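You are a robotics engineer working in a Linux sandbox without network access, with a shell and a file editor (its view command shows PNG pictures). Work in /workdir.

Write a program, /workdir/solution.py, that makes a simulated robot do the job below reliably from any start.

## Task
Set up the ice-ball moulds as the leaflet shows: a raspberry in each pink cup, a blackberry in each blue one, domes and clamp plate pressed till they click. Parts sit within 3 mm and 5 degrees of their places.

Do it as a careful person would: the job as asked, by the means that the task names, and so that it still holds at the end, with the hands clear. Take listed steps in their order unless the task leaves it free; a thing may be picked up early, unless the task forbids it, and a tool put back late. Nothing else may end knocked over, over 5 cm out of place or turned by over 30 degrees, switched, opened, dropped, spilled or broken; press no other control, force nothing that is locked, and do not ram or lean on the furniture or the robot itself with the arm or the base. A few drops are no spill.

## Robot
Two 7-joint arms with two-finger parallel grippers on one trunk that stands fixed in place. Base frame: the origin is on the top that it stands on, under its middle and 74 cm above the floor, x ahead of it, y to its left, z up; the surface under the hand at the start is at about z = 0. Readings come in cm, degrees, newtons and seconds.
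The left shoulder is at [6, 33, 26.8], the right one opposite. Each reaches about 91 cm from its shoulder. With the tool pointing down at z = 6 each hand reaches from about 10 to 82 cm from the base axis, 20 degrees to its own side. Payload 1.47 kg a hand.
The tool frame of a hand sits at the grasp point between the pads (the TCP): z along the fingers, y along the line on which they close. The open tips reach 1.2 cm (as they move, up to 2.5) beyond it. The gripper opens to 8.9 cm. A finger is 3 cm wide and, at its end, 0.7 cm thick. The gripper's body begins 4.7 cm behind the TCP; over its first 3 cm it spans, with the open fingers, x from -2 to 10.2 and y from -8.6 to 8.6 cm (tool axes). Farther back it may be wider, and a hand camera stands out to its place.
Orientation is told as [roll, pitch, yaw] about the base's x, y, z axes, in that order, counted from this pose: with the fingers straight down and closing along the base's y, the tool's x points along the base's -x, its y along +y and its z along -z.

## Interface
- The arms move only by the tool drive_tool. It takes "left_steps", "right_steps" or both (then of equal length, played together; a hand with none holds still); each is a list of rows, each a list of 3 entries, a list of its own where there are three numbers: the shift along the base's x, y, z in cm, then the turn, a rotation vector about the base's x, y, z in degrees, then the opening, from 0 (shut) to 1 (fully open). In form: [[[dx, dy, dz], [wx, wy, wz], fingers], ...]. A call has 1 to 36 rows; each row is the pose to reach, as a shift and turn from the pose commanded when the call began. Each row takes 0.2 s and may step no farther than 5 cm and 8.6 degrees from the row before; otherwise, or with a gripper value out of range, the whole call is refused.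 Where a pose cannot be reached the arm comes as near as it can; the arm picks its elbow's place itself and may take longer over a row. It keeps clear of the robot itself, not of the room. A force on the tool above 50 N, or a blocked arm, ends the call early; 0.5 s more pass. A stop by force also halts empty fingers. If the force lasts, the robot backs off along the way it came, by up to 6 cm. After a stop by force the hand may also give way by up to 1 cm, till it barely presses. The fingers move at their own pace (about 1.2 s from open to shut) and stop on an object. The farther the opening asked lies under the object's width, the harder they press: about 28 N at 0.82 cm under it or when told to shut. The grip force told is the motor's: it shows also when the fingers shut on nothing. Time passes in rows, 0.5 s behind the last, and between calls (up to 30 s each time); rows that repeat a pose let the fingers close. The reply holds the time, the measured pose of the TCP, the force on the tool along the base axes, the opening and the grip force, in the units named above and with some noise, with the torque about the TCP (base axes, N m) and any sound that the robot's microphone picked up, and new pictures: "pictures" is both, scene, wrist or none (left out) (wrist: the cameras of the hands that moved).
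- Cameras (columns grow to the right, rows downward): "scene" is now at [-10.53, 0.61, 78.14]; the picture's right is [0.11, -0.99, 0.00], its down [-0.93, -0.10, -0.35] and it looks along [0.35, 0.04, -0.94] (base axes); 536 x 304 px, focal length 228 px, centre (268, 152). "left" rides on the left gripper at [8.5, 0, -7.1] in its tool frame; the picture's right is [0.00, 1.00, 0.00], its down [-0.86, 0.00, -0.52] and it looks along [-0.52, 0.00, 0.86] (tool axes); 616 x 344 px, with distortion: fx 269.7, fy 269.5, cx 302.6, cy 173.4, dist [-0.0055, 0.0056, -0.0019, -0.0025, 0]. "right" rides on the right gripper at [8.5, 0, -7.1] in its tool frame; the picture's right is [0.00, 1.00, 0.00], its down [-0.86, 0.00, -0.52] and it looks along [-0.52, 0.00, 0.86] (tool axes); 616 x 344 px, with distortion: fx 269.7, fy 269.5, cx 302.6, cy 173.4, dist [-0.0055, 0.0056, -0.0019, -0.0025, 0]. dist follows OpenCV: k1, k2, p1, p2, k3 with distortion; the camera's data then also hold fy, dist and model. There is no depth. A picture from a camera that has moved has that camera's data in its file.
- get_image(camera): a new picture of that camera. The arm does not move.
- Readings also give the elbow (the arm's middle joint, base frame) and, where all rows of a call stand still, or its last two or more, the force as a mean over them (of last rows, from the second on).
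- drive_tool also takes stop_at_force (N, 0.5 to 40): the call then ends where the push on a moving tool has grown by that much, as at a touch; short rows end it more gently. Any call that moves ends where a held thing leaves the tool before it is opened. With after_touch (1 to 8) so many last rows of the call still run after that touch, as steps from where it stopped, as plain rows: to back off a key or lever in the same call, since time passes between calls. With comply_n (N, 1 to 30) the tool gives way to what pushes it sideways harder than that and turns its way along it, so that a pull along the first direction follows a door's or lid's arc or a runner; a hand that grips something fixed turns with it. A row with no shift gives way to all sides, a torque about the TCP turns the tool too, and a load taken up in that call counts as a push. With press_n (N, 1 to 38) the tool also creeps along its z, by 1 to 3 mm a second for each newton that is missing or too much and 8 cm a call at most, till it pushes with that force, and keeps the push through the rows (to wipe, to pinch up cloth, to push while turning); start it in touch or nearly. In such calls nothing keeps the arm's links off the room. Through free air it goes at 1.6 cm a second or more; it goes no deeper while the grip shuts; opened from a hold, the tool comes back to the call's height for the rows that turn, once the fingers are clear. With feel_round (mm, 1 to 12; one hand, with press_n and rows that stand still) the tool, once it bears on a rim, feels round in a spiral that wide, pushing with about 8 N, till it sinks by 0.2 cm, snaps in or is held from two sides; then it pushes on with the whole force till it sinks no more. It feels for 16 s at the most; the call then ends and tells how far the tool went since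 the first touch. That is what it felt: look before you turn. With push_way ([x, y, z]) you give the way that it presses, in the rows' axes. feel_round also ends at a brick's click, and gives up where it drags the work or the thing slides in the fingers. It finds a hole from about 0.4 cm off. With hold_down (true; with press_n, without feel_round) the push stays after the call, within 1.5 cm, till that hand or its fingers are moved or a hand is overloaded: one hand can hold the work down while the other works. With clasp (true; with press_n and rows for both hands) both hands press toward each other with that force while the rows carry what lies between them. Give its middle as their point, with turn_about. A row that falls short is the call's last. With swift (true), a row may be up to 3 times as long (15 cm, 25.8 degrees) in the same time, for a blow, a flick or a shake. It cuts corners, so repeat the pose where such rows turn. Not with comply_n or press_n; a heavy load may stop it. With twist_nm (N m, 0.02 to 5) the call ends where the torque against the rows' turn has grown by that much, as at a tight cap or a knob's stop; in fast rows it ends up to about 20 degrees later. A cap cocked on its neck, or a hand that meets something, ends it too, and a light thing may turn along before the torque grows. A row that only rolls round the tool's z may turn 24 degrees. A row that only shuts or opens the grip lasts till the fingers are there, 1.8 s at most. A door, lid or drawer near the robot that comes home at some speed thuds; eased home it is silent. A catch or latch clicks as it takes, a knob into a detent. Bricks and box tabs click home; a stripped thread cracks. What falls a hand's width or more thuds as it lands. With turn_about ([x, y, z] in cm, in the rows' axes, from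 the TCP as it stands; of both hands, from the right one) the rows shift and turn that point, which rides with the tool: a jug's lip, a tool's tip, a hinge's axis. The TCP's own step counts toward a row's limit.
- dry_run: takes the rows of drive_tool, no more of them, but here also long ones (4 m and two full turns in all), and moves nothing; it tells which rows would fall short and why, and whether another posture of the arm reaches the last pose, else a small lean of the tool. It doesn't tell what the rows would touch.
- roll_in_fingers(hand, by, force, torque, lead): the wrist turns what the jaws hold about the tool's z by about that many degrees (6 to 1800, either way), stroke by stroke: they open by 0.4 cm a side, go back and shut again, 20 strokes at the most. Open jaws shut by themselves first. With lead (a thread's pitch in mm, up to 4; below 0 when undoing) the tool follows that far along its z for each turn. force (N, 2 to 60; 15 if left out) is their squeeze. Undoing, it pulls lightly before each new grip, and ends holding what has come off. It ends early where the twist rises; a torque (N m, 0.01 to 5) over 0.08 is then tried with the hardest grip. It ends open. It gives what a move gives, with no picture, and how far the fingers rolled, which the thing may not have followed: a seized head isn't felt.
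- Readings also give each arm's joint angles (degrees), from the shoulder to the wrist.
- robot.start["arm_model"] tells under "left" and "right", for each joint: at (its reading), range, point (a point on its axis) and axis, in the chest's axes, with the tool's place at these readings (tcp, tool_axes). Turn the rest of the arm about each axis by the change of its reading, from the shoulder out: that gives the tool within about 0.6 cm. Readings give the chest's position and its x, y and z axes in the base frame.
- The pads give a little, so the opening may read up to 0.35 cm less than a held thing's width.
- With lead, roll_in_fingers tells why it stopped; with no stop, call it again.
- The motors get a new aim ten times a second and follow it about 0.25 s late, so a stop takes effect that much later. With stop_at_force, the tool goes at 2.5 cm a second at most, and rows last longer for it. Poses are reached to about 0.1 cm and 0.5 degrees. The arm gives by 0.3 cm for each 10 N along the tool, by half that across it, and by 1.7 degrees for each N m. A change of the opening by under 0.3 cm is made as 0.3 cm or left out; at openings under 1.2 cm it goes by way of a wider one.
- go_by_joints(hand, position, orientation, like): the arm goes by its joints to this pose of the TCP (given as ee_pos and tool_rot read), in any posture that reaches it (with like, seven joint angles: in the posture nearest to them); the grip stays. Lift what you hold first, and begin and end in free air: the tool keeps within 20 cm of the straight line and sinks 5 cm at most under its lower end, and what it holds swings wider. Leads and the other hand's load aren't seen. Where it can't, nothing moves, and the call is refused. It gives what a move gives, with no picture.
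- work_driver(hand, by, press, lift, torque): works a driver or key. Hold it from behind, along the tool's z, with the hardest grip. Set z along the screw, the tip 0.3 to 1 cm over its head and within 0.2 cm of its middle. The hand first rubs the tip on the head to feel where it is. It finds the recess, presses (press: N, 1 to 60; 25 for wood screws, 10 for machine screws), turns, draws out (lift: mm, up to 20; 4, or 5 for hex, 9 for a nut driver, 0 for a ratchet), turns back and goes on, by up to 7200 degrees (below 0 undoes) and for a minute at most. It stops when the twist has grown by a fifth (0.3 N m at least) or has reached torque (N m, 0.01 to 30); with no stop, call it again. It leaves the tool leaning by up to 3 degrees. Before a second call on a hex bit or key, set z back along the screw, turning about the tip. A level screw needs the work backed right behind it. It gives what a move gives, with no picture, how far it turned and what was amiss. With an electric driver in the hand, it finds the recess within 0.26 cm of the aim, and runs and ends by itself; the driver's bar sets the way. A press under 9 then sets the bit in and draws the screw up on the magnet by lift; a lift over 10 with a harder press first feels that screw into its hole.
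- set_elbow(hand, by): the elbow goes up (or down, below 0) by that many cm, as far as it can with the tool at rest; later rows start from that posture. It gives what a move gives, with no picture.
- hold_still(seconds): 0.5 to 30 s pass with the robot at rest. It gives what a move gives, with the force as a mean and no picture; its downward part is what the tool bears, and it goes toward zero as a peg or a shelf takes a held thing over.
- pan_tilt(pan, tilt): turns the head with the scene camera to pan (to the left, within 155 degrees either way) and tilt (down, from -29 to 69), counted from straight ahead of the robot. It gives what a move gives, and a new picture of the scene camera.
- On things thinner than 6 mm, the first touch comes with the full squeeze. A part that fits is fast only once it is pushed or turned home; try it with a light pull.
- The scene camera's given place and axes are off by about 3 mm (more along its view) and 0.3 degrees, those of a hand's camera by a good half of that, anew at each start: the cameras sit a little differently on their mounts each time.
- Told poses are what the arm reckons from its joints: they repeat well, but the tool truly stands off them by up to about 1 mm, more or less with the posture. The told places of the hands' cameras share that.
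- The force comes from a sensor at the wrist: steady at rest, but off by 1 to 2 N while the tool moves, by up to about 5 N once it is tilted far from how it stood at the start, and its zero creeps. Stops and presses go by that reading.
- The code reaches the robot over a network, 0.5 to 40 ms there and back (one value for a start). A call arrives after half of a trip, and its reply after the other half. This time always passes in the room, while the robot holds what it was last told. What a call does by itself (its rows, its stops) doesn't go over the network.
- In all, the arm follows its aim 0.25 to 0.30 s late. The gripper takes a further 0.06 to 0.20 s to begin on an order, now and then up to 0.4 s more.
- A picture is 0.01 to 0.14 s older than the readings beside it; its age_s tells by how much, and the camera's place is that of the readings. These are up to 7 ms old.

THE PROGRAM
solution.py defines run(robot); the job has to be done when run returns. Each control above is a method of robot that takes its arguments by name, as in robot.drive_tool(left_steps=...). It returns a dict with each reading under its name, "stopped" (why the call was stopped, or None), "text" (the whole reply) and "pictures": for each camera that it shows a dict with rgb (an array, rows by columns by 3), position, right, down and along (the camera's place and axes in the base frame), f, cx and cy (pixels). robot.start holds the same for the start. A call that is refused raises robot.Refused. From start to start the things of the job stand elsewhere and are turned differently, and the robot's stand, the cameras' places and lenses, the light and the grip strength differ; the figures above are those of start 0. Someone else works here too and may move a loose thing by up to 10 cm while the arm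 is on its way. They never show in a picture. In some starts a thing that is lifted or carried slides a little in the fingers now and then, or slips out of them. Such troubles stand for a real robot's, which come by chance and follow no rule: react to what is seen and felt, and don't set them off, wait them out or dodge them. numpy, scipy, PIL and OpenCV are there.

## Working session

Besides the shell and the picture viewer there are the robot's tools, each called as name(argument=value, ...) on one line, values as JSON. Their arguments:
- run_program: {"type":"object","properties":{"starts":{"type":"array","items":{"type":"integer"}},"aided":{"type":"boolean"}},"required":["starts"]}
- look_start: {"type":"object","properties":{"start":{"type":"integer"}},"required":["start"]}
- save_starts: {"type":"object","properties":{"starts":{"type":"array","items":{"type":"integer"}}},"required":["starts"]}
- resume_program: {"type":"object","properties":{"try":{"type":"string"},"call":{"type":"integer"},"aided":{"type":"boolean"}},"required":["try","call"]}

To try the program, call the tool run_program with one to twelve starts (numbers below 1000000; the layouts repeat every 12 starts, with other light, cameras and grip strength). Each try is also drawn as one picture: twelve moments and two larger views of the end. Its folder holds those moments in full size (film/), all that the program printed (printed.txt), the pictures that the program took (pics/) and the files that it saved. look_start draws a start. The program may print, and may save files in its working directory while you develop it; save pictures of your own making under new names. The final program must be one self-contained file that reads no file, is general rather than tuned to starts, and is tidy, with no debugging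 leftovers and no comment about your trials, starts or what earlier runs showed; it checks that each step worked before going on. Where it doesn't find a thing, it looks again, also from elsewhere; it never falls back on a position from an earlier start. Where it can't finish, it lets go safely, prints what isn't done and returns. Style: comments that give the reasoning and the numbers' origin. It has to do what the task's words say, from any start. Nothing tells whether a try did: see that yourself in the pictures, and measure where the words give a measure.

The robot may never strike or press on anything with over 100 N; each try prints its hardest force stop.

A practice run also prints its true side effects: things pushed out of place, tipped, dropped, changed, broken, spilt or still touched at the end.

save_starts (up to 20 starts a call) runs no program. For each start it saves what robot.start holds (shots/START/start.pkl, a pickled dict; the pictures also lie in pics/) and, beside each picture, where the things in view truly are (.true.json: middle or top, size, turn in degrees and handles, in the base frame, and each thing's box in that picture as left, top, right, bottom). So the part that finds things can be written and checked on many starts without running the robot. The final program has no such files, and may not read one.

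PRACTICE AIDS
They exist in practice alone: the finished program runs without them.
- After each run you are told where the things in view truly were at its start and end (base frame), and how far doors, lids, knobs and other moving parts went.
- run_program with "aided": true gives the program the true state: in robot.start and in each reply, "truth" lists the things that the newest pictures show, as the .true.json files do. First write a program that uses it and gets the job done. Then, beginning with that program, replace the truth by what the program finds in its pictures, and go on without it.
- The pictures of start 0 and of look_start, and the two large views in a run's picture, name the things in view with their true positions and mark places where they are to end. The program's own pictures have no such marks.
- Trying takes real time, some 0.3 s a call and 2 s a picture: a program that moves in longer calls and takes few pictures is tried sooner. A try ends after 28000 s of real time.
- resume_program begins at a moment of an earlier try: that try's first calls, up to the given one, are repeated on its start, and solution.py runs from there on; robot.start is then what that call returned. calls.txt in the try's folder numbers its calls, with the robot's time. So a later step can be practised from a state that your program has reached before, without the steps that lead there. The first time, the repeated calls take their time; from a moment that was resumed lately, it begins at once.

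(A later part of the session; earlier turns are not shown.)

```bash
cd /workdir; sed -n 195,275p src/g_job.py; cat dev/tail.py dev/fake.py dev/build.py dev/mont.py
```

```text
            costs = (arm.strain(postures * [1, 1, 1, 1, 1, 1, 0]) + np.abs(postures[:, 6] - roll) / 25
                     + 50 * ramp(self.space(hand, FULL_WIDTH).slack(postures), 1.5, 0.5))
            if len(costs) and costs.min() < 8:
                self.go(hand, postures[costs.argmin()])
                view = self.picture(hand)
                before = self.map.tray.place
                if self.map.track_tray(view):
                    # Pictures from before the tray was moved are of no use.
                    views = views * bool(length(self.map.tray.place - before) < 0.8) + [view]
        mount = calibrate(views, self.map.edged_stack())
        if mount is None:
            raise Trouble(f'the {hand} camera did not see the tray from enough sides')
        body.mounts[hand] = mount


# ---------------------------------------------------------------------------------------------
# The job.

TILTS = (0, 15, -15, 30, 45, 55)   # a leaning hand reaches parts close to the robot itself


def grip_pose(shape, yaw, tilt):
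    """The TCP's place from the part's origin, and the tool's axes, for a grip on the part.

    The fingers close on the part's axis.  If they lean, their lower corner comes near that axis.
    """
    axes = tool_axes(yaw, tilt)
    aside = -0.8 * np.clip(tilt / 25, -1, 1)
    height = shape.tips + (1.5 - np.abs(aside)) * np.abs(np.sin(np.radians(tilt)))
    return (np.multiply.outer(height, UP) - aside[..., None] * axes[..., 0]
            - tip_reach(shape.width) * axes[..., 2]), axes


def in_frame(thing, place, axes):
    """The thing with its pose given in another frame."""
    return thing.moved((thing.place - place) @ axes, axes.T @ thing.axes)


def from_frame(thing, place, axes):
    return thing.moved(place + axes @ thing.place, axes @ thing.axes)


def load_balls(held):
    points = np.vstack(held.hulls())
    points = points[::len(points) // 24]
    return np.c_[points, np.full(len(points), 0.2)]


def carrying_pose(held, place, axes):
    """The tool's pose that gives a held part this pose."""
    tool = axes @ held.axes.T
    return place - tool @ held.place, tool


@dataclass
class Station:
    """A posture in free air, and the pose that is reached from it on a straight line."""
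    cost: float
    posture: np.ndarray
    place: np.ndarray
    axes: np.ndarray


class Job(Scout):

    def __init__(self, robot):
        super().__init__(robot)
        self.hand = None       # the hand at work
        self.held = None       # what it holds, with its pose in the tool's frame
        self.origin = None     # where that part stood
        self.way_out = None    # the pose that the hand came down from, while it is down
        self.failed = []       # stations from which the work did not succeed

    # ----------------------------------------------------------------------------- planning

    def stations(self, hand, space, places, axes, away):
        """Stations for the poses, each `away` from its pose, the best first."""
        arm = self.body.arms[hand]
        outer, index = arm.postures(places + away, axes)
        inner, reached = arm.solve(outer, places[index], axes[index])
        good = reached & (travel(outer, inner) < 50)
# ---- dev only: logging of calls, truth and fits
import pickle as _pk, time as _tm, traceback as _tb, os as _os
_NAMES={'blue mould cup':'blue cup','pink mould cup':'pink cup','frosted dome':'dome','large blackberry':'blackberry','large raspberry':'raspberry','teal clamp plate':'clamp plate','white mould tray':'tray'}
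class _Rec:
    def __init__(s,r): s._r=r; s.start=r.start; s.Refused=r.Refused; s.log=[('start',{},s._slim(r.start))]; s.truth=r.start.get('truth',[]); s.n=0; s.t=0
    def _slim(s,rep):
        rep=dict(rep); rep['pictures']={c:dict(p,rgb=cv2.imencode('.png',p['rgb'])[1]) for c,p in (rep.get('pictures') or {}).items()}; return rep
    def __getattr__(s,name):
        def call(**kw):
            s.n+=1
            try: rep=getattr(s._r,name)(**kw)
            except s.Refused as e:
                s.log.append((name,kw,str(e))); print(f'   #{s.n} REFUSED',name,str(e)[:200]); raise
            if not getattr(s._r,'replay',0): s.log.append((name,kw,s._slim(rep)))
            s.t=rep.get('time_s',s.t)
            if rep.get('pictures') and 'truth' in rep: s.truth=rep['truth']
            h=kw.get('hand') or ('left' if 'left_steps' in kw else 'right')
            odd=[f'{k}={str(v)[:90]}' for k,v in rep.items() if v and (k in('stopped','heard') or 'reach' in k or 'short' in k)]
            if name=='go_by_joints' and travel(np.array(rep[h+'_joint angles']),np.array(kw['like']))>5: odd.append(f"posture off {np.round(np.array(rep[h+'_joint angles'])-kw['like'])}")
            if odd or 'press_n' in kw: print(f'   #{s.n}',name[:5],kw.get('press_n',''),rep[h+'_ee_pos'],'F',rep[h+'_ft_force'],'w',rep[h+'_gripper_width'],*[o.replace('the force on the tool changed by as much as was asked','touch') for o in odd])
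            return rep
        return call
def _err(t):
    c=[x for x in _R.truth if _NAMES.get(x['name'])==t.kind]
    if not c: return ''
    x=min(c,key=lambda x:length(np.array(x['centre'][:2])-t.place[:2])); mid=t.place+t.axes[:,2]*x['size'][2]/2
    return f"err {np.round(mid-x['centre'],2)}"+(f" yaw {wrapped(t.yaw-x['yaw'],90):.1f}" if t.shape.slab else '')+(f" TILT {x['tilt']}" if x.get('tilt',0)>2 else '')
def _wrap(owner,name,after=None,before=None):
    f=owner[name] if isinstance(owner,dict) else getattr(owner,name)
    def g(*a,**k):
        if before: before(*a,**k)
        r=f(*a,**k)
        if after: after(r,*a,**k)
        return r
    if isinstance(owner,dict): owner[name]=g
    else: setattr(owner,name,g)
_wrap(globals(),'fit',lambda r,v,th,*a:print(f'     #{_R.n} fit {r[0].kind} {r[1]:.2f} s{v.scale(r[0].place):.0f} d{np.round(r[0].place-th[0].place,2)}',_err(r[0]) if r[1]>.3 else '') if r[1]>0 else 0)
_wrap(globals(),'calibrate',lambda r,v,th:print('  mount',len(v),r if r is None else r.round(2)))
_wrap(Job,'choose',lambda r,s,seat:print(f'  #{_R.n} choose',r[0],r[1].place.round(1),f'score {r[1].score:.2f} cost {r[2].cost:.1f} tilt {np.degrees(np.arccos(-r[2].axes[2,2])):.0f}',r[2].posture.round(),_err(r[1])))
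_wrap(Job,'bring',before=lambda s,p:print(f'#{_R.n} t={_R.t:.0f} ===',p.kind,p.place))
_wrap(Job,'pinpoint',lambda r,s,v,t,sp:print(f'     #{_R.n} berry',r and f'{r.score:.2f} {_err(r)}') if t.shape is BERRY else 0)
_wrap(Job,'check_hold',lambda r,s:print(f'     #{_R.n} berry hold',s.body.width(s.hand),s.body.squeeze(s.hand)) if s.held.shape is BERRY else 0)
_wrap(Scout,'survey',lambda r,s,e:print(f'  #{_R.n} survey done; missing',s.map.missing(),[(t.kind,*t.place[:2].round(1).tolist(),round(float(t.score),2),round(float(t.doubt),1)) for t in s.map.loose]))
_wrap(Space,'route',lambda r,*a:print(f'  #{_R.n} route',r and len(r)) if r is None or len(r)>2 else 0)
_run=run
def run(robot):
    global _R
    _R=_Rec(robot); t=_tm.process_time()
    try: _run(_R)
    except Exception: print(_tb.format_exc())
    finally:
        print(f'END calls {_R.n} t={_R.t:.0f} cpu {_tm.process_time()-t:.0f}')
        if not getattr(robot,'replay',0): _pk.dump(_R.log,open('log.pkl','wb'))
"""kinematic stand-in for planner tests: no pictures; the map is filled from truth"""
exec(open('dev/t7.py').read().split("if __name__")[0])
def layout(s):
    tr={}
    for k in range(s,32,12):
        for c in ('scene','left','right'):
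            for t in json.load(open(f'shots/{k}/pics/000_{c}.true.json'))['things']: tr[t['name'],tuple(np.round(t['centre']))]=t
    return [Thing(NAMES[t['name']],np.r_[t['centre'][:2],t['foot_top_z'][0]],rz(t['yaw'])) for t in tr.values() if t['name'] in NAMES]
for s in map(int,sys.argv[1:]):
    rb=Rb(); rb.start=st=pickle.load(open(f'shots/{s}/start.pkl','rb')); J=Job(rb); b=J.body; m=J.map; t0=time.time()
    m.room.find_leaflet([b.view(c,m.room) for c in st['pictures']]); m.room.find_table([b.view(c,m.room) for c in ('scene','left','right')])
    L=layout(s); m.tray=[t for t in L if t.kind=='tray'][0]; m.loose=[t for t in L if t.kind!='tray']
    b.readings=dict(st); segs=[0]
    def swing(h,q): b.readings[h+'_joint angles']=q; segs[0]+=1; return True
    b.swing=swing; print('start',s,'missing',m.missing())
    for h in HANDS: J.park(h)
    print('  park',[b.joints(h)[0] for h in HANDS],segs,'lookouts',[len(J.lookouts(h,m.room.grid(3,1.5).reshape(-1,3))) for h in HANDS],round(time.time()-t0,1)); out=[]
    for part in STEPS:
        if not m.of_kind(part.kind): m.laid.append(part); continue
        t0=time.time(); segs[0]=0
        try:
            seat=m.seated(part); h,th,g=J.choose(seat); J.hand=h; b.mounts[h][0]=1e-3; J.take(h); b.readings[h+'_gripper_width']=th.shape.gape; J.go(h,g.posture); n=segs[0]
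            m.loose.remove(th); held=in_frame(th,g.place,g.axes); se=J.settings(h,held,seat,g.posture)[0]
            sh=[(*c.place[:2],2.2,0,99) for c in m.stack() if th.shape is BERRY and c.shape is CUP and length((c.place-seat.place)[:2])>2]
            J.go(h,se.posture,load=load_balls(held),shunned=sh)
            out.append(f"{part.kind[:5]} {h[0]} t{np.degrees(np.arccos(-g.axes[2,2])):.0f} c{g.cost:.1f}/{se.cost:.1f} n{n}/{segs[0]-n} {time.time()-t0:.0f}s")
        except Trouble as e: out.append(f'!!{e}')
        m.laid.append(part)
    print('  ',' | '.join(out))
"""build.py [tail]: src/*.py -> solution.py (with dev/<tail>.py appended for dev runs)"""
import glob,sys
def source(): return ''.join(open(f).read() for f in sorted(glob.glob('/workdir/src/*.py'))).rstrip()+'\n'
def module(tail=None):
    import types
    s=source()+(open(f'/workdir/dev/{tail}.py').read() if tail else '')
    open('/tmp/sol_dev.py','w').write(s)
    m=types.ModuleType('sol'); sys.modules['sol']=m; exec(compile(s,'/tmp/sol_dev.py','exec'),m.__dict__); return m
if __name__=='__main__':
    s=source()+''.join('\n\n'+open(f'/workdir/dev/{t}.py').read() for t in sys.argv[1:])
    compile(s,'solution.py','exec'); open('/workdir/solution.py','w').write(s); print(len(s.splitlines()),'lines')
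import sys,cv2,numpy as np,os
def mont(files,out,cols=3,scale=1,crop=None):
    ims=[]
    for f in files:
        i=cv2.imread(f) if isinstance(f,str) else f
        if crop: i=i[crop[1]:crop[3],crop[0]:crop[2]]
        i=cv2.resize(i,None,fx=scale,fy=scale,interpolation=cv2.INTER_CUBIC if scale>1 else cv2.INTER_AREA)
        if isinstance(f,str): cv2.putText(i,os.path.basename(f)[:-4],(4,14),0,0.5,(0,255,255),1)
        ims.append(i)
    H=max(i.shape[0] for i in ims);W=max(i.shape[1] for i in ims)
    rows=(len(ims)+cols-1)//cols
    o=np.zeros((H*rows,W*cols,3),np.uint8)
    for k,i in enumerate(ims): o[k//cols*H:k//cols*H+i.shape[0],k%cols*W:k%cols*W+i.shape[1]]=i
    cv2.imwrite(out,o)
if __name__=='__main__':
    import glob
    d=sys.argv[1]; cols=int(sys.argv[2]); sc=float(sys.argv[3]); crop=None; a=sys.argv[4:]
    if ',' in a[0]: crop=[int(v) for v in a[0].split(',')]; a=a[1:]
    fs=[]
    for n in a: fs+=sorted(glob.glob(f'{d}/{n}*.png'))
    mont(fs,'view/a.png',cols,sc,crop)
```

View /workdir/start0/pics/000_scene.png

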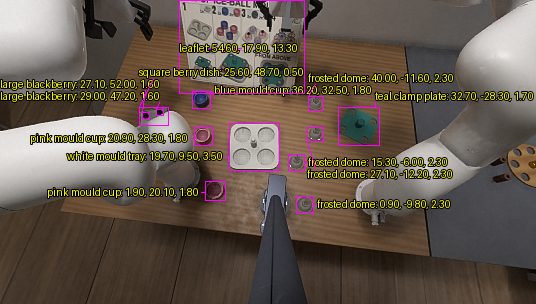

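```bash
cd /workdir; python3 dev/build.py tail; cat dev/t7.py | head -12; ls runs
```

```text
1709 lines
import sys,pickle,time,json; sys.path.insert(0,'dev')
import build; S=build.module(); globals().update({k:v for k,v in S.__dict__.items() if k[0]!='_'})
from mont import mont
NAMES={'blue mould cup':'blue cup','pink mould cup':'pink cup','frosted dome':'dome','large blackberry':'blackberry','large raspberry':'raspberry','teal clamp plate':'clamp plate','white mould tray':'tray'}
class Rb: pass
def overlay(v,things,sc=1.5):
    im=cv2.resize(np.uint8(v.rgb[...,::-1]),None,fx=sc,fy=sc,interpolation=cv2.INTER_CUBIC)
    P,_=visible_edges(v,things)
    for u in v.project(P[v.shows(P)]): cv2.circle(im,tuple(np.int32((u+.5)*sc)),1,(0,255,0),-1)
    return im
if __name__=='__main__':
  S.TRAY_SURE=0.3; out=[]
002_start9
003_start2
004_start2
005_start2
006_start2
007_start2
```

run_program(starts=[2], aided=true)

```text
start 2: the program ran to its end; ended at 365 s after 208 calls; force stops 0; side effects: im berry2 is still touched; picture: runs/009_start2/film.png
truly, at the start (base frame, cm): white mould tray middle [23.9, 5.4, 3.5], turned -96.0 degrees; pink mould cup middle [17.5, 21.4, 1.8], turned 161.0 degrees; large raspberry middle [29.7, 45.4, 1.6], turned -68.0 degrees; pink mould cup middle [36.4, 30.9, 1.8], turned -80.0 degrees; large raspberry middle [31.6, 40.6, 1.6], turned -18.0 degrees; blue mould cup middle [20.7, 42.2, 1.8], turned -20.0 degrees; large blackberry middle [36.4, 42.5, 1.6], turned 32.0 degrees; blue mould cup middle [42.3, 17.8, 1.8], turned -123.0 degrees; large blackberry middle [34.5, 47.3, 1.6], turned 82.0 degrees; frosted dome middle [27.7, -8.9, 2.3], turned -86.0 degrees; frosted dome middle [29.6, -23.5, 2.3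], turned 72.0 degrees; frosted dome middle [40.6, -20.1, 2.3], turned -94.0 degrees; frosted dome middle [38.9, -4.0, 2.3], turned -178.0 degrees; teal clamp plate middle [34.3, -39.7, 1.7], turned 116.0 degrees; leaflet middle [61.8, 14.8, 13.3], turned -102.0 degrees; square berry dish middle [33.0, 43.9, 0.5], turned -68.0 degrees
truly, at the end (base frame, cm): white mould tray middle [29.0, 12.0, 3.5], turned -97.0 degrees; pink mould cup middle [25.3, 16.8, 2.2], turned -116.0 degrees; large raspberry middle [33.1, 7.1, 2.2], turned -120.0 degrees; pink mould cup middle [32.7, 7.3, 2.2], turned -161.0 degrees; large raspberry middle [20.9, -65.1, 36.6], turned -142.0 degrees; blue mould cup middle [24.3, 8.3, 2.2], turned 63.0 degrees; large blackberry middle [36.4, 42.5, 1.6], turned 32.0 degrees; blue mould cup middle [33.9, 15.7, 2.2], turned -71.0 degrees; large blackberry middle [34.5, 47.3, 1.6], turned 82.0 degrees; frosted dome middle [27.7, -8.9, 2.3], turned -86.0 degrees; frosted dome middle [29.6, -23.5, 2.3], turned 72.0 degrees; frosted dome middle [40.6, -20.1, 2.3], turned -94.0 degrees; frosted dome middle [38.9, -4.0, 2.3], turned -178.0 degrees; teal clamp plate middle [34.3, -39.7, 1.7], turned 116.0 degrees; square berry dish middle [33.0, 43.9, 0.5], turned -68.0 degrees; leaflet middle [61.8, 14.8, 13.3], turned -102.0 degrees
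d[-0.04 -0.02  0.  ] err [-0.02 -0.05  0.05] yaw 0.1
#163 t=276 === blackberry [-4.3  4.3  1.1]
  #163 choose left [34.3 47.4  0.4] score 0.76 cost 1.4 tilt 0 [-27. -21.   0. 156.   0.  46.  93.] err [-0.23  0.09 -0.05]
     #166 fit tray 0.65 s6 d[0.08 0.08 0.  ] err [0.06 0.03 0.05] yaw 0.2
     #166 berry 0.43 err [-0.17  0.37 -0.05]
     #169 berry None
blackberry: the blackberry is not between the fingers
  #170 choose left [36.1 42.7  0.4] score 0.85 cost 2.0 tilt 0 [-60. -29.  43. 155.  25.  50.  52.] err [-0.26  0.15 -0.05]
     #173 fit tray 0.61 s6 d[ 0.02 -0.02  0.  ] err [-0.   -0.07  0.05] yaw -0.1
     #173 berry None
blackberry: what was taken for a blackberry does not look like one from close by
  #173 choose left [34.6 47.4  0.4] score 0.78 cost 1.9 tilt 0 [-69. -28.  44. 154.  25.  49. -76.] err [ 0.09  0.09 -0.05]
     #176 berry None
blackberry: what was taken for a blackberry does not look like one from close by
  #176 choose left [36.7 42.6  0.4] score 0.55 cost 2.0 tilt 0 [ 25. -27. -44. 154. -25.  49.  47.] err [ 0.32  0.07 -0.05]
     #179 fit tray 0.75 s6 d[0.11 0.08 0.  ] err [0.09 0.03 0.05] yaw 0.2
     #179 berry 0.69 err [ 0.21  0.29 -0.05]
     #182 berry None
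blackberry: the blackberry is not between the fingers
  #183 choose left [34.8 47.4  0.4] score 0.56 cost 2.4 tilt 0 [ 16. -27. -44. 154. -25.  49. -82.] err [ 0.3   0.07 -0.05]
     #186 berry 0.60 err [ 0.03  0.06 -0.05]
     #189 berry None
blackberry: the blackberry is not between the fingers
  #190 choose left [34.5 47.4  0.4] score 0.56 cost 2.5 tilt 0 [-27. -21.   0. 155.   0.  45. -87.] err [ 0.03  0.06 -0.05]
     #193 berry 0.66 err [ 0.11 -0.01 -0.05]
     #196 berry None
blackberry: the blackberry is not between the fingers
  #197 choose left [36.5 42.5  0.4] score 0.83 cost 3.3 tilt 0 [-132.   45.  116.  152.  -47.   62.  -41.] err [ 0.15 -0.03 -0.05]
   #199 go_by  [51.96, 49.57, 19.62] F [1.2, -0.1, 2.0] w 3.75 posture off [ 5.  1. -5. -0. -0.  1.  0.]
     #201 berry 0.88 err [ 0.19 -0.04 -0.05]
     #204 berry None
blackberry: the blackberry is not between the fingers
  #205 choose left [36.6 42.5  0.4] score 0.83 cost 3.5 tilt 0 [-132.   45.  116.  152.  -47.   62.  109.] err [ 0.19 -0.04 -0.05]
     #208 fit tray 0.65 s6 d[-0.    0.07  0.  ] err [0.08 0.1  0.05] yaw 0.2
     #208 berry None
blackberry: what was taken for a blackberry does not look like one from close by
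Stopped: the blackberry could not be put in its place
END calls 208 t=365 cpu 31
```

```bash
cd /workdir; head -150 runs/009_start2/printed.txt | cut -c1-220; ls runs/009_start2 runs/009_start2/pics | head -30
```

```text
     #1 fit tray 0.93 s2 d[-0.07 -0.02  0.  ] err [0.62 0.25 0.05] yaw -0.0
     #1 fit tray 0.99 s6 d[-0.63 -0.13  0.  ] err [-0.01  0.13  0.05] yaw -0.2
     #1 fit tray 0.93 s2 d[0.64 0.11 0.  ] err [0.64 0.24 0.05] yaw -0.1
     #6 fit tray 0.92 s2 d[0.47 0.2  0.  ] err [0.46 0.32 0.05] yaw 0.1
     #6 fit tray 0.91 s2 d[ 0.74 -0.02  0.  ] err [0.73 0.11 0.05] yaw -0.1
     #7 fit tray 0.92 s2 d[0.65 0.11 0.  ] err [0.64 0.23 0.05] yaw -0.0
  #7 survey done; missing [] [('blue cup', 21.6, 42.8, 0.85, 2.1), ('pink cup', 36.6, 31.0, 0.94, 0.5), ('raspberry', 31.7, 40.6, 0.82, 0.5), ('raspberry', 29.7, 45.4, 0.81, 0.5), ('blackberry', 34.5, 47.3, 0.94, 0.5), (
#7 t=17 === pink cup [4.3 4.3 0.4]
  #7 choose left [36.6 31.   0. ] score 0.94 cost 0.9 tilt 0 [  4. -24.   0. 158.   0.  46.   4.] err [0.17 0.1  0.  ]
     #11 fit tray 0.11 s13 d[-1.06  0.27  0.  ] 
     #11 fit tray 0.84 s11 d[-0.17 -0.15  0.  ] err [0.   0.04 0.05] yaw -0.4
     #13 fit tray 0.96 s9 d[-0.15 -0.07  0.  ] err [-0.14 -0.03  0.05] yaw 0.1
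     #15 fit tray 0.80 s13 d[-0.13 -0.13  0.  ] err [-0.27 -0.16  0.05] yaw 0.1
     #17 fit tray 0.87 s12 d[ 0.17 -0.08  0.  ] err [-0.1  -0.24  0.05] yaw 0.0
     #17 fit tray 0.86 s11 d[0.11 0.28 0.  ] err [0.   0.04 0.05] yaw -0.2
     #17 fit tray 0.96 s9 d[-0.04  0.21  0.  ] err [-0.14 -0.03  0.05] yaw 0.1
     #17 fit tray 0.80 s13 d[-0.17  0.08  0.  ] err [-0.27 -0.16  0.05] yaw 0.1
     #17 fit tray 0.87 s12 d[-0. -0.  0.] err [-0.1  -0.24  0.05] yaw 0.0
  mount 4 [-0.09 -0.15  0.04 -0.08  0.09 -0.11]
     #20 fit tray 0.84 s8 d[0.05 0.14 0.  ] err [-0.06 -0.1   0.05] yaw 0.3
     #20 fit pink cup 0.80 s13 d[ 0.02 -0.04  0.  ] err [ 0.15 -0.04  0.  ]
     #23 fit pink cup 0.43 s20 d[0.13 0.   0.  ] err [ 0.29 -0.04  0.  ]
pink cup: the pink cup is not between the fingers
  #24 choose left [36.6 30.9  0. ] score 0.93 cost 1.8 tilt 0 [   4.  -24.    0.  158.    0.   46. -131.] err [ 0.15 -0.04  0.  ]
     #27 fit pink cup 0.80 s13 d[-0.17 -0.1   0.  ] err [-0.01 -0.15  0.  ]
     #30 fit pink cup 0.35 s20 d[ 0.01 -0.12  0.  ] err [-0.   -0.26  0.  ]
pink cup: the pink cup is not between the fingers
  #31 choose left [36.4 30.8  0. ] score 0.93 cost 2.1 tilt 0 [-36. -31.  42. 157.  27.  50. -17.] err [-0.01 -0.15  0.  ]
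     #34 fit tray 0.85 s8 d[-0.05 -0.09  0.  ] err [-0.11 -0.18  0.05] yaw 0.2
     #34 fit pink cup 0.85 s13 d[ 0.04 -0.01  0.  ] err [ 0.13 -0.09  0.  ]
     #37 fit pink cup 0.52 s20 d[ 0.16 -0.04  0.  ] err [ 0.29 -0.14  0.  ]
     #39 fit pink cup 0.51 s20 d[-0.01  0.04  0.  ] err [ 0.28 -0.1  -0.  ]
     #42 fit pink cup 0.42 s20 d[-0.04  0.12  0.  ] err [-0.06 -0.13 -0.02]
     #42 fit tray 0.78 s11 d[-0.04 -0.    0.  ] err [-0.1  -0.1   0.05] yaw 0.2
     #45 fit pink cup 0.32 s20 d[ 0.05 -0.1   0.  ] err [ 0.03 -0.25  0.03]
     #45 fit tray 0.72 s14 d[-0.03 -0.02  0.  ] err [-0.13 -0.12  0.05] yaw 0.2
   #47 drive  [32.74, 7.14, 3.86] F [0.1, 0.0, 1.0] w 5.73 stopped=stopped in row 5 (left hand): touch; the c
     #51 fit tray 0.82 s11 d[0.03 0.02 0.  ] err [ 0.01 -0.1   0.05] yaw -0.2
#51 t=90 === blue cup [-4.3  4.3  0.4]
  #51 choose left [42.4 17.7  0. ] score 0.86 cost 1.3 tilt 0 [ 69.  -8. -46. 141.  -8.  45.  44.] err [ 0.1  -0.12  0.  ]
     #54 fit tray 0.76 s9 d[-0.02  0.05  0.  ] err [-0.01 -0.06  0.05] yaw 0.1
     #54 fit blue cup 0.79 s13 d[-0.04  0.13  0.  ] err [0.05 0.01 0.  ]
     #57 fit blue cup 0.50 s20 d[-0.1  -0.06  0.  ] err [-0.04 -0.05  0.  ]
     #59 fit blue cup 0.50 s20 d[ 0.05 -0.06  0.  ] err [ 0.01 -0.12  0.  ]
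     #62 fit blue cup 0.53 s20 d[-0.02  0.01  0.  ] err [-0.05 -0.07  0.06]
     #62 fit tray 0.86 s11 d[ 0.03 -0.04  0.  ] err [ 0.02 -0.1   0.05] yaw 0.1
     #65 fit blue cup 0.50 s20 d[0.   0.06 0.  ] err [-0.01 -0.09  0.05]
     #65 fit tray 0.77 s14 d[0.   0.02 0.  ] err [ 0.03 -0.08  0.05] yaw 0.1
   #67 drive  [33.95, 15.67, 3.86] F [0.0, 0.1, 0.5] w 5.79 stopped=stopped in row 5 (left hand): touch; the c
     #71 fit tray 0.68 s11 d[ 0.   -0.02  0.  ] err [-0.07 -0.1   0.05] yaw 0.1
#71 t=122 === pink cup [-4.3 -4.3  0.4]
  #71 choose right [17.5 21.4  0. ] score 0.91 cost 5.5 tilt 15 [ 83.  11.  -3. 126.  -9.  30.  28.] err [0.03 0.02 0.  ]
     #76 fit tray 0.72 s13 d[-0.29  0.21  0.  ] err [-0.36  0.11  0.05] yaw 0.3
     #78 fit tray 0.85 s9 d[0.13 0.15 0.  ] err [-0.23  0.26  0.05] yaw 0.2
     #80 fit tray 0.72 s13 d[0.15 0.02 0.  ] err [-0.21  0.13  0.05] yaw 0.3
     #82 fit tray 0.83 s12 d[ 0.02 -0.12  0.  ] err [-0.2   0.02  0.05] yaw -0.1
     #82 fit tray 0.72 s13 d[-0.17  0.1   0.  ] err [-0.36  0.11  0.05] yaw 0.3
     #82 fit tray 0.85 s9 d[-0.04  0.24  0.  ] err [-0.23  0.26  0.05] yaw 0.2
     #82 fit tray 0.70 s13 d[-0.02  0.12  0.  ] err [-0.21  0.13  0.05] yaw 0.3
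     #82 fit tray 0.79 s12 d[0.01 0.01 0.  ] err [-0.19  0.02  0.05] yaw 0.1
  mount 4 [ 0.02 -0.04  0.08 -0.33 -0.06 -0.02]
     #85 fit tray 0.71 s10 d[-0.05  0.11  0.  ] err [-0.24  0.13  0.05] yaw 0.4
     #85 fit pink cup 0.81 s12 d[0.11 0.04 0.  ] err [-0.19  0.18  0.  ]
     #88 fit pink cup 0.59 s19 d[0.02 0.03 0.  ] err [-0.17  0.21  0.  ]
     #90 fit pink cup 0.63 s19 d[-0.07  0.05  0.  ] err [-0.24  0.16  0.  ]
     #94 fit pink cup 0.69 s19 d[-0.15  0.17  0.  ] err [-0.3   0.19 -0.05]
     #94 fit tray 0.86 s11 d[-0.04 -0.04  0.  ] err [-0.29  0.09  0.05] yaw 0.4
     #97 fit pink cup 0.72 s19 d[ 0.05 -0.05  0.  ] err [-0.3   0.14 -0.07]
     #97 fit tray 0.86 s14 d[-0.02 -0.02  0.  ] err [-0.31  0.08  0.05] yaw 0.4
   #99 drive  [25.37, 16.79, 4.15] F [0.5, 0.3, 1.6] w 5.67 stopped=stopped in row 5 (right hand): touch; the 
     #103 fit tray 0.74 s11 d[0.02 0.02 0.  ] err [-0.19  0.1   0.05] yaw 0.3
#103 t=175 === blue cup [ 4.3 -4.3  0.4]
  #103 choose right [20.7 42.4  0. ] score 0.91 cost 3.6 tilt 30 [ 63.  53.   9.  61.  25.  57. -79.] err [-13.24  26.66  -0.4 ]
     #107 fit blue cup 0.53 s11 d[0.22 0.18 0.  ] err [-0.09  0.34  0.  ]
     #110 fit blue cup 0.65 s18 d[-0.27 -0.21  0.  ] err [-0.36  0.13  0.  ]
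     #112 fit blue cup 0.63 s18 d[0.18 0.19 0.  ] err [-0.28  0.12 -0.  ]
     #116 fit blue cup 0.60 s18 d[-0.1   0.12  0.  ] err [-0.29  0.04 -0.01]
     #116 fit tray 0.92 s11 d[ 0.01 -0.08  0.  ] err [-0.18  0.02  0.05] yaw 0.2
     #119 fit blue cup 0.65 s18 d[-0.04  0.    0.  ] err [-0.31  0.   -0.06]
     #119 fit tray 0.93 s14 d[-0.06 -0.01  0.  ] err [-0.24  0.01  0.05] yaw 0.3
   #121 drive  [24.38, 8.47, 4.27] F [-0.7, -1.0, 1.4] w 5.79 stopped=stopped in row 5 (right hand): touch; the 
     #125 fit tray 0.73 s11 d[0.05 0.03 0.  ] err [-0.18  0.04  0.05] yaw 0.2
#125 t=210 === raspberry [4.3 4.3 1.1]
  #125 choose right [31.6 40.3  0.4] score 0.88 cost 3.3 tilt 15 [72. 53. -1. 57. -3. 54. 13.] 
     #129 fit tray 0.17 s12 d[-0.38 -0.45  0.  ] 
     #129 berry 0.78 err [-0.21  0.05 -0.05]
     #132 berry 0.76 err [-0.14  0.16 -0.05]
     #133 berry hold 2.07 1.0
     #134 berry hold 2.07 1.0
     #137 berry hold 2.07 0.9
     #137 fit tray 0.67 s11 d[0.05 0.08 0.  ] err [-0.13  0.12  0.05] yaw 0.2
     #140 berry hold 2.07 0.9
     #140 fit tray 0.58 s14 d[0.   0.02 0.  ] err [-0.13  0.15  0.05] yaw 0.1
raspberry: the raspberry is not in the fingers
  #142 choose left [29.4 45.5  0.4] score 0.75 cost 2.6 tilt 15 [-71. -21.  45. 147.  12.  63. -22.] err [-3.23 38.3  -3.15]
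     #147 fit tray 0.60 s6 d[ 0.13 -0.26  0.  ] err [-0.   -0.12  0.05] yaw 0.1
     #147 berry 0.88 err [ 0.05 -0.02 -0.05]
     #150 berry 0.88 err [ 0.26  0.05 -0.05]
     #151 berry hold 2.07 4.4
     #152 berry hold 2.07 5.2
     #155 berry hold 2.07 4.2
     #155 fit tray 0.69 s12 d[ 0.11 -0.17  0.  ] err [-0.02 -0.03  0.05] yaw 0.2
     #158 berry hold 2.07 4.9
     #158 fit tray 0.61 s14 d[ 0.03 -0.    0.  ] err [ 0.01 -0.03  0.05] yaw 0.1
     #159 berry hold 2.07 4.6
     #163 fit tray 0.66 s12 d[-0.04 -0.02  0.  ] err [-0.02 -0.05  0.05] yaw 0.1
#163 t=276 === blackberry [-4.3  4.3  1.1]
  #163 choose left [34.3 47.4  0.4] score 0.76 cost 1.4 tilt 0 [-27. -21.   0. 156.   0.  46.  93.] err [-0.23  0.09 -0.05]
     #166 fit tray 0.65 s6 d[0.08 0.08 0.  ] err [0.06 0.03 0.05] yaw 0.2
     #166 berry 0.43 err [-0.17  0.37 -0.05]
     #169 berry None
blackberry: the blackberry is not between the fingers
  #170 choose left [36.1 42.7  0.4] score 0.85 cost 2.0 tilt 0 [-60. -29.  43. 155.  25.  50.  52.] err [-0.26  0.15 -0.05]
     #173 fit tray 0.61 s6 d[ 0.02 -0.02  0.  ] err [-0.   -0.07  0.05] yaw -0.1
     #173 berry None
blackberry: what was taken for a blackberry does not look like one from close by
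  #173 choose left [34.6 47.4  0.4] score 0.78 cost 1.9 tilt 0 [-69. -28.  44. 154.  25.  49. -76.] err [ 0.09  0.09 -0.05]
     #176 berry None
blackberry: what was taken for a blackberry does not look like one from close by
  #176 choose left [36.7 42.6  0.4] score 0.55 cost 2.0 tilt 0 [ 25. -27. -44. 154. -25.  49.  47.] err [ 0.32  0.07 -0.05]
     #179 fit tray 0.75 s6 d[0.11 0.08 0.  ] err [0.09 0.03 0.05] yaw 0.2
     #179 berry 0.69 err [ 0.21  0.29 -0.05]
     #182 berry None
blackberry: the blackberry is not between the fingers
  #183 choose left [34.8 47.4  0.4] score 0.56 cost 2.4 tilt 0 [ 16. -27. -44. 154. -25.  49. -82.] err [ 0.3   0.07 -0.05]
     #186 berry 0.60 err [ 0.03  0.06 -0.05]
     #189 berry None
blackberry: the blackberry is not between the fingers
  #190 choose left [34.5 47.4  0.4] score 0.56 cost 2.5 tilt 0 [-27. -21.   0. 155.   0.  45. -87.] err [ 0.03  0.06 -0.05]
     #193 berry 0.66 err [ 0.11 -0.01 -0.05]
     #196 berry None
blackberry: the blackberry is not between the fingers
  #197 choose left [36.5 42.5  0.4] score 0.83 cost 3.3 tilt 0 [-132.   45.  116.  152.  -47.   62.  -41.] err [ 0.15 -0.03 -0.05]
   #199 go_by  [51.96, 49.57, 19.62] F [1.2, -0.1, 2.0] w 3.75 posture off [ 5.  1. -5. -0. -0.  1.  0.]
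     #201 berry 0.88 err [ 0.19 -0.04 -0.05]
     #204 berry None
blackberry: the blackberry is not between the fingers
  #205 choose left [36.6 42.5  0.4] score 0.83 cost 3.5 tilt 0 [-132.   45.  116.  152.  -47.   62.  109.] err [ 0.19 -0.04 -0.05]
     #208 fit tray 0.65 s6 d[-0.    0.07  0.  ] err [0.08 0.1  0.05] yaw 0.2
     #208 berry None
blackberry: what was taken for a blackberry does not look like one from close by
Stopped: the blackberry could not be put in its place
END calls 208 t=365 cpu 31
runs/009_start2:
calls.txt
film
film.png
pics
printed.txt
solution.py

runs/009_start2/pics:
000_left.json
000_left.png
000_right.json
000_right.png
000_scene.json
000_scene.png
001_scene.json
001_scene.png
006_scene.json
006_scene.png
007_scene.json
007_scene.png
008_scene.json
008_scene.png
013_left.json
013_left.png
015_left.json
015_left.png
018_left.json
018_left.png
020_left.json
```

View /workdir/runs/009_start2/film.png

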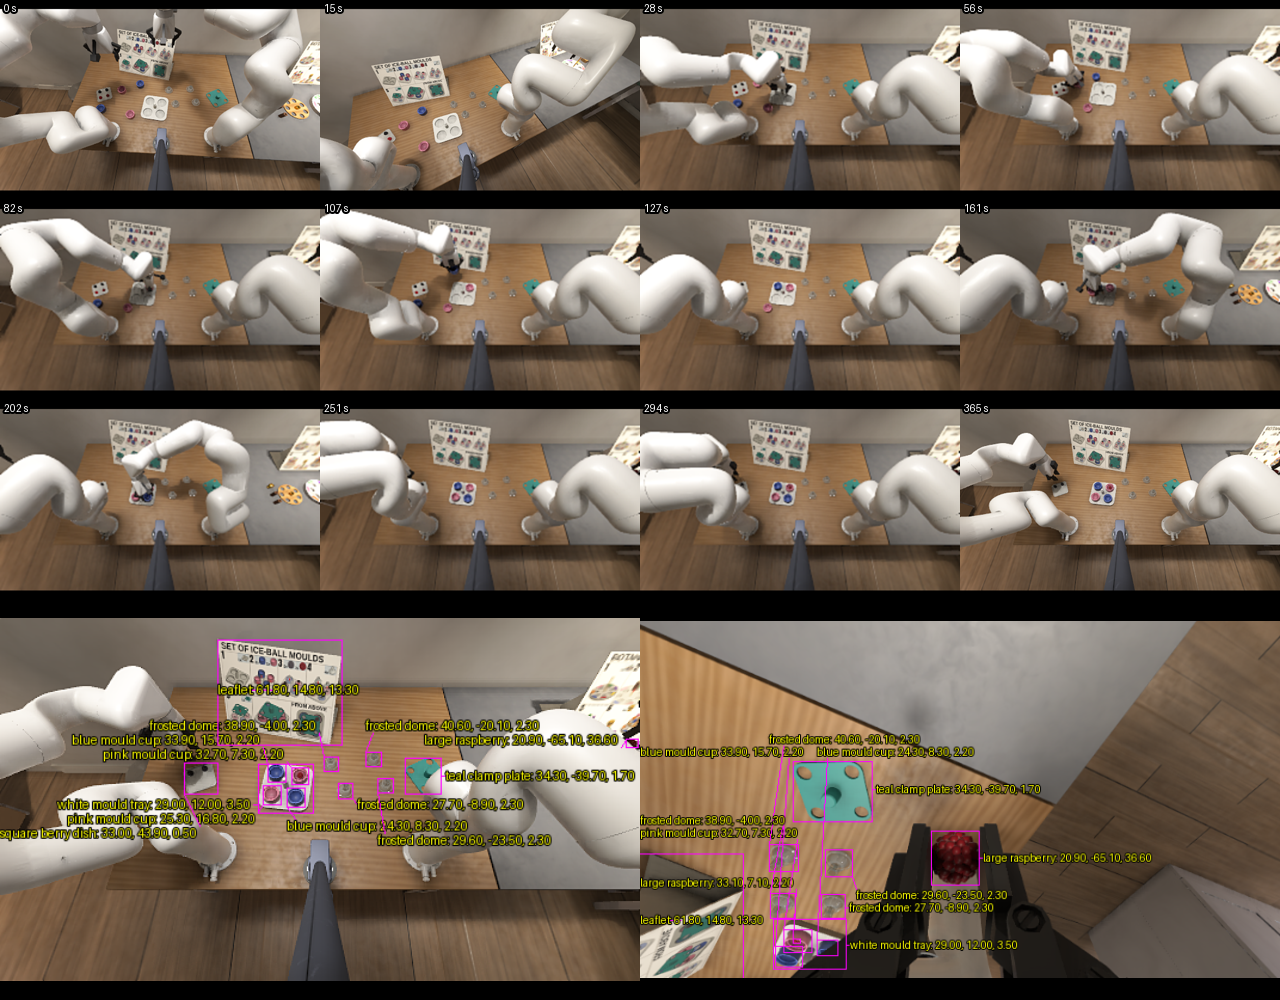

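```bash
cd /workdir; ls -la runs/006_start2 runs/009_start2; ls runs/009_start2/pics | tr '\n' ' '; cat runs/009_start2/pics/020_left.json; head -30 runs/009_start2/calls.txt | cut -c1-200; tail -3 runs/009_start2/printed.txt
```

```text
runs/006_start2:
total 39280
drwxr-xr-x 4 agent agent     4096 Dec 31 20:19 .
drwxr-xr-x 9 agent agent     4096 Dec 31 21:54 ..
-rw-r--r-- 1 agent agent     2732 Jan  1  1970 calls.txt
drwxr-xr-x 2 agent agent     4096 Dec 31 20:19 film
-rw-r--r-- 1 agent agent  1465568 Jan  1  1970 film.png
-rw-r--r-- 1 agent agent 38696117 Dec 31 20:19 log.pkl
drwxr-xr-x 2 agent agent     4096 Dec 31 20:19 pics
-rw-r--r-- 1 agent agent    20907 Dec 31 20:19 printed.txt
-rw-r--r-- 1 agent agent     5228 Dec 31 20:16 solution.py

runs/009_start2:
total 1624
drwxr-xr-x 4 agent agent    4096 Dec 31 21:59 .
drwxr-xr-x 9 agent agent    4096 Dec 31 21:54 ..
-rw-r--r-- 1 agent agent    4700 Jan  1  1970 calls.txt
drwxr-xr-x 2 agent agent    4096 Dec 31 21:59 film
-rw-r--r-- 1 agent agent 1532868 Jan  1  1970 film.png
drwxr-xr-x 2 agent agent    4096 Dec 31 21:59 pics
-rw-r--r-- 1 agent agent   10610 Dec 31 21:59 printed.txt
-rw-r--r-- 1 agent agent   86303 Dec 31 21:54 solution.py
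000_left.json 000_left.png 000_right.json 000_right.png 000_scene.json 000_scene.png 001_scene.json 001_scene.png 006_scene.json 006_scene.png 007_scene.json 007_scene.png 008_scene.json 008_scene.png 013_left.json 013_left.png 015_left.json 015_left.png 018_left.json 018_left.png 020_left.json 020_left.png 024_left.json 024_left.png 028_left.json 028_left.png 033_left.json 033_left.png 037_left.json 037_left.png 042_left.json 042_left.png 046_left.json 046_left.png 048_left.json 048_left.png 052_left.json 052_left.png 056_left.json 056_left.png 063_left.json 063_left.png 067_left.json 067_left.png 071_left.json 071_left.png 073_left.json 073_left.png 077_left.json 077_left.png 081_left.json 081_left.png 088_left.json 088_left.png 094_right.json 094_right.png 097_right.json 097_right.png 099_right.json 099_right.png 101_right.json 101_right.png 105_right.json 105_right.png 109_right.json 109_right.png 111_right.json 111_right.png 116_right.json 116_right.png 119_right.json 119_right.png 126_right.json 126_right.png 131_right.json 131_right.png 134_right.json 134_right.png 137_right.json 137_right.png 141_right.json 141_right.png 145_right.json 145_right.png 151_right.json 151_right.png 156_right.json 156_right.png 159_right.json 159_right.png 165_right.json 165_right.png 168_right.json 168_right.png 176_left.json 176_left.png 180_left.json 180_left.png 186_left.json 186_left.png 189_left.json 189_left.png 194_left.json 194_left.png 198_left.json 198_left.png 201_left.json 201_left.png 206_left.json 206_left.png 209_left.json 209_left.png 212_left.json 212_left.png 216_left.json 216_left.png 220_left.json 220_left.png 223_left.json 223_left.png 228_left.json 228_left.png 231_left.json 231_left.png 237_left.json 237_left.png 240_left.json 240_left.png 244_left.json 244_left.png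 {"position": [32.5, 18.31, 21.9], "right": [0.8658, -0.5005, -0.0002], "down": [-0.4281, -0.7407, 0.5178], "along": [-0.2594, -0.4482, -0.8554], "f": 269.7, "cx": 302.6, "cy": 173.4, "fy": 269.5, "dist": [-0.0055, 0.0056, -0.0019, -0.0025, 0], "model": "radial", "age_s": 0.048}1 1.3 s pan_tilt
2 6.9 s go_by_joints
3 9.8 s go_by_joints
4 11.9 s go_by_joints
5 13.2 s pan_tilt
6 14.9 s pan_tilt
7 16.7 s pan_tilt
8 18.8 s drive_tool
9 20.8 s go_by_joints
10 22.6 s go_by_joints
11 23.4 s drive_tool
12 25.3 s go_by_joints
13 26.0 s drive_tool
14 28.4 s go_by_joints
15 29.2 s drive_tool
16 31.5 s go_by_joints
17 32.2 s drive_tool
18 33.4 s drive_tool
19 36.1 s go_by_joints
20 36.9 s drive_tool
21 37.9 s drive_tool
22 42.2 s drive_tool
23 43.0 s drive_tool
24 45.0 s drive_tool
25 46.1 s drive_tool
26 49.5 s go_by_joints
27 50.3 s drive_tool
28 51.3 s drive_tool
29 55.7 s drive_tool
30 56.4 s drive_tool
blackberry: what was taken for a blackberry does not look like one from close by
Stopped: the blackberry could not be put in its place
END calls 208 t=365 cpu 31
```

```bash
cd /workdir; sed -i "s/if not getattr(s._r,'replay',0): s.log/if getattr(s._r,'replay',0) is not True: s.log/; s/if not getattr(robot,'replay',0): _pk/if getattr(robot,'replay',0) is not True: _pk/" dev/tail.py; python3 dev/mont.py runs/009_start2/pics 3 0.85 024 028 048 052 056 063 156 159 168 198 201 206
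```

```text
(no output)
```

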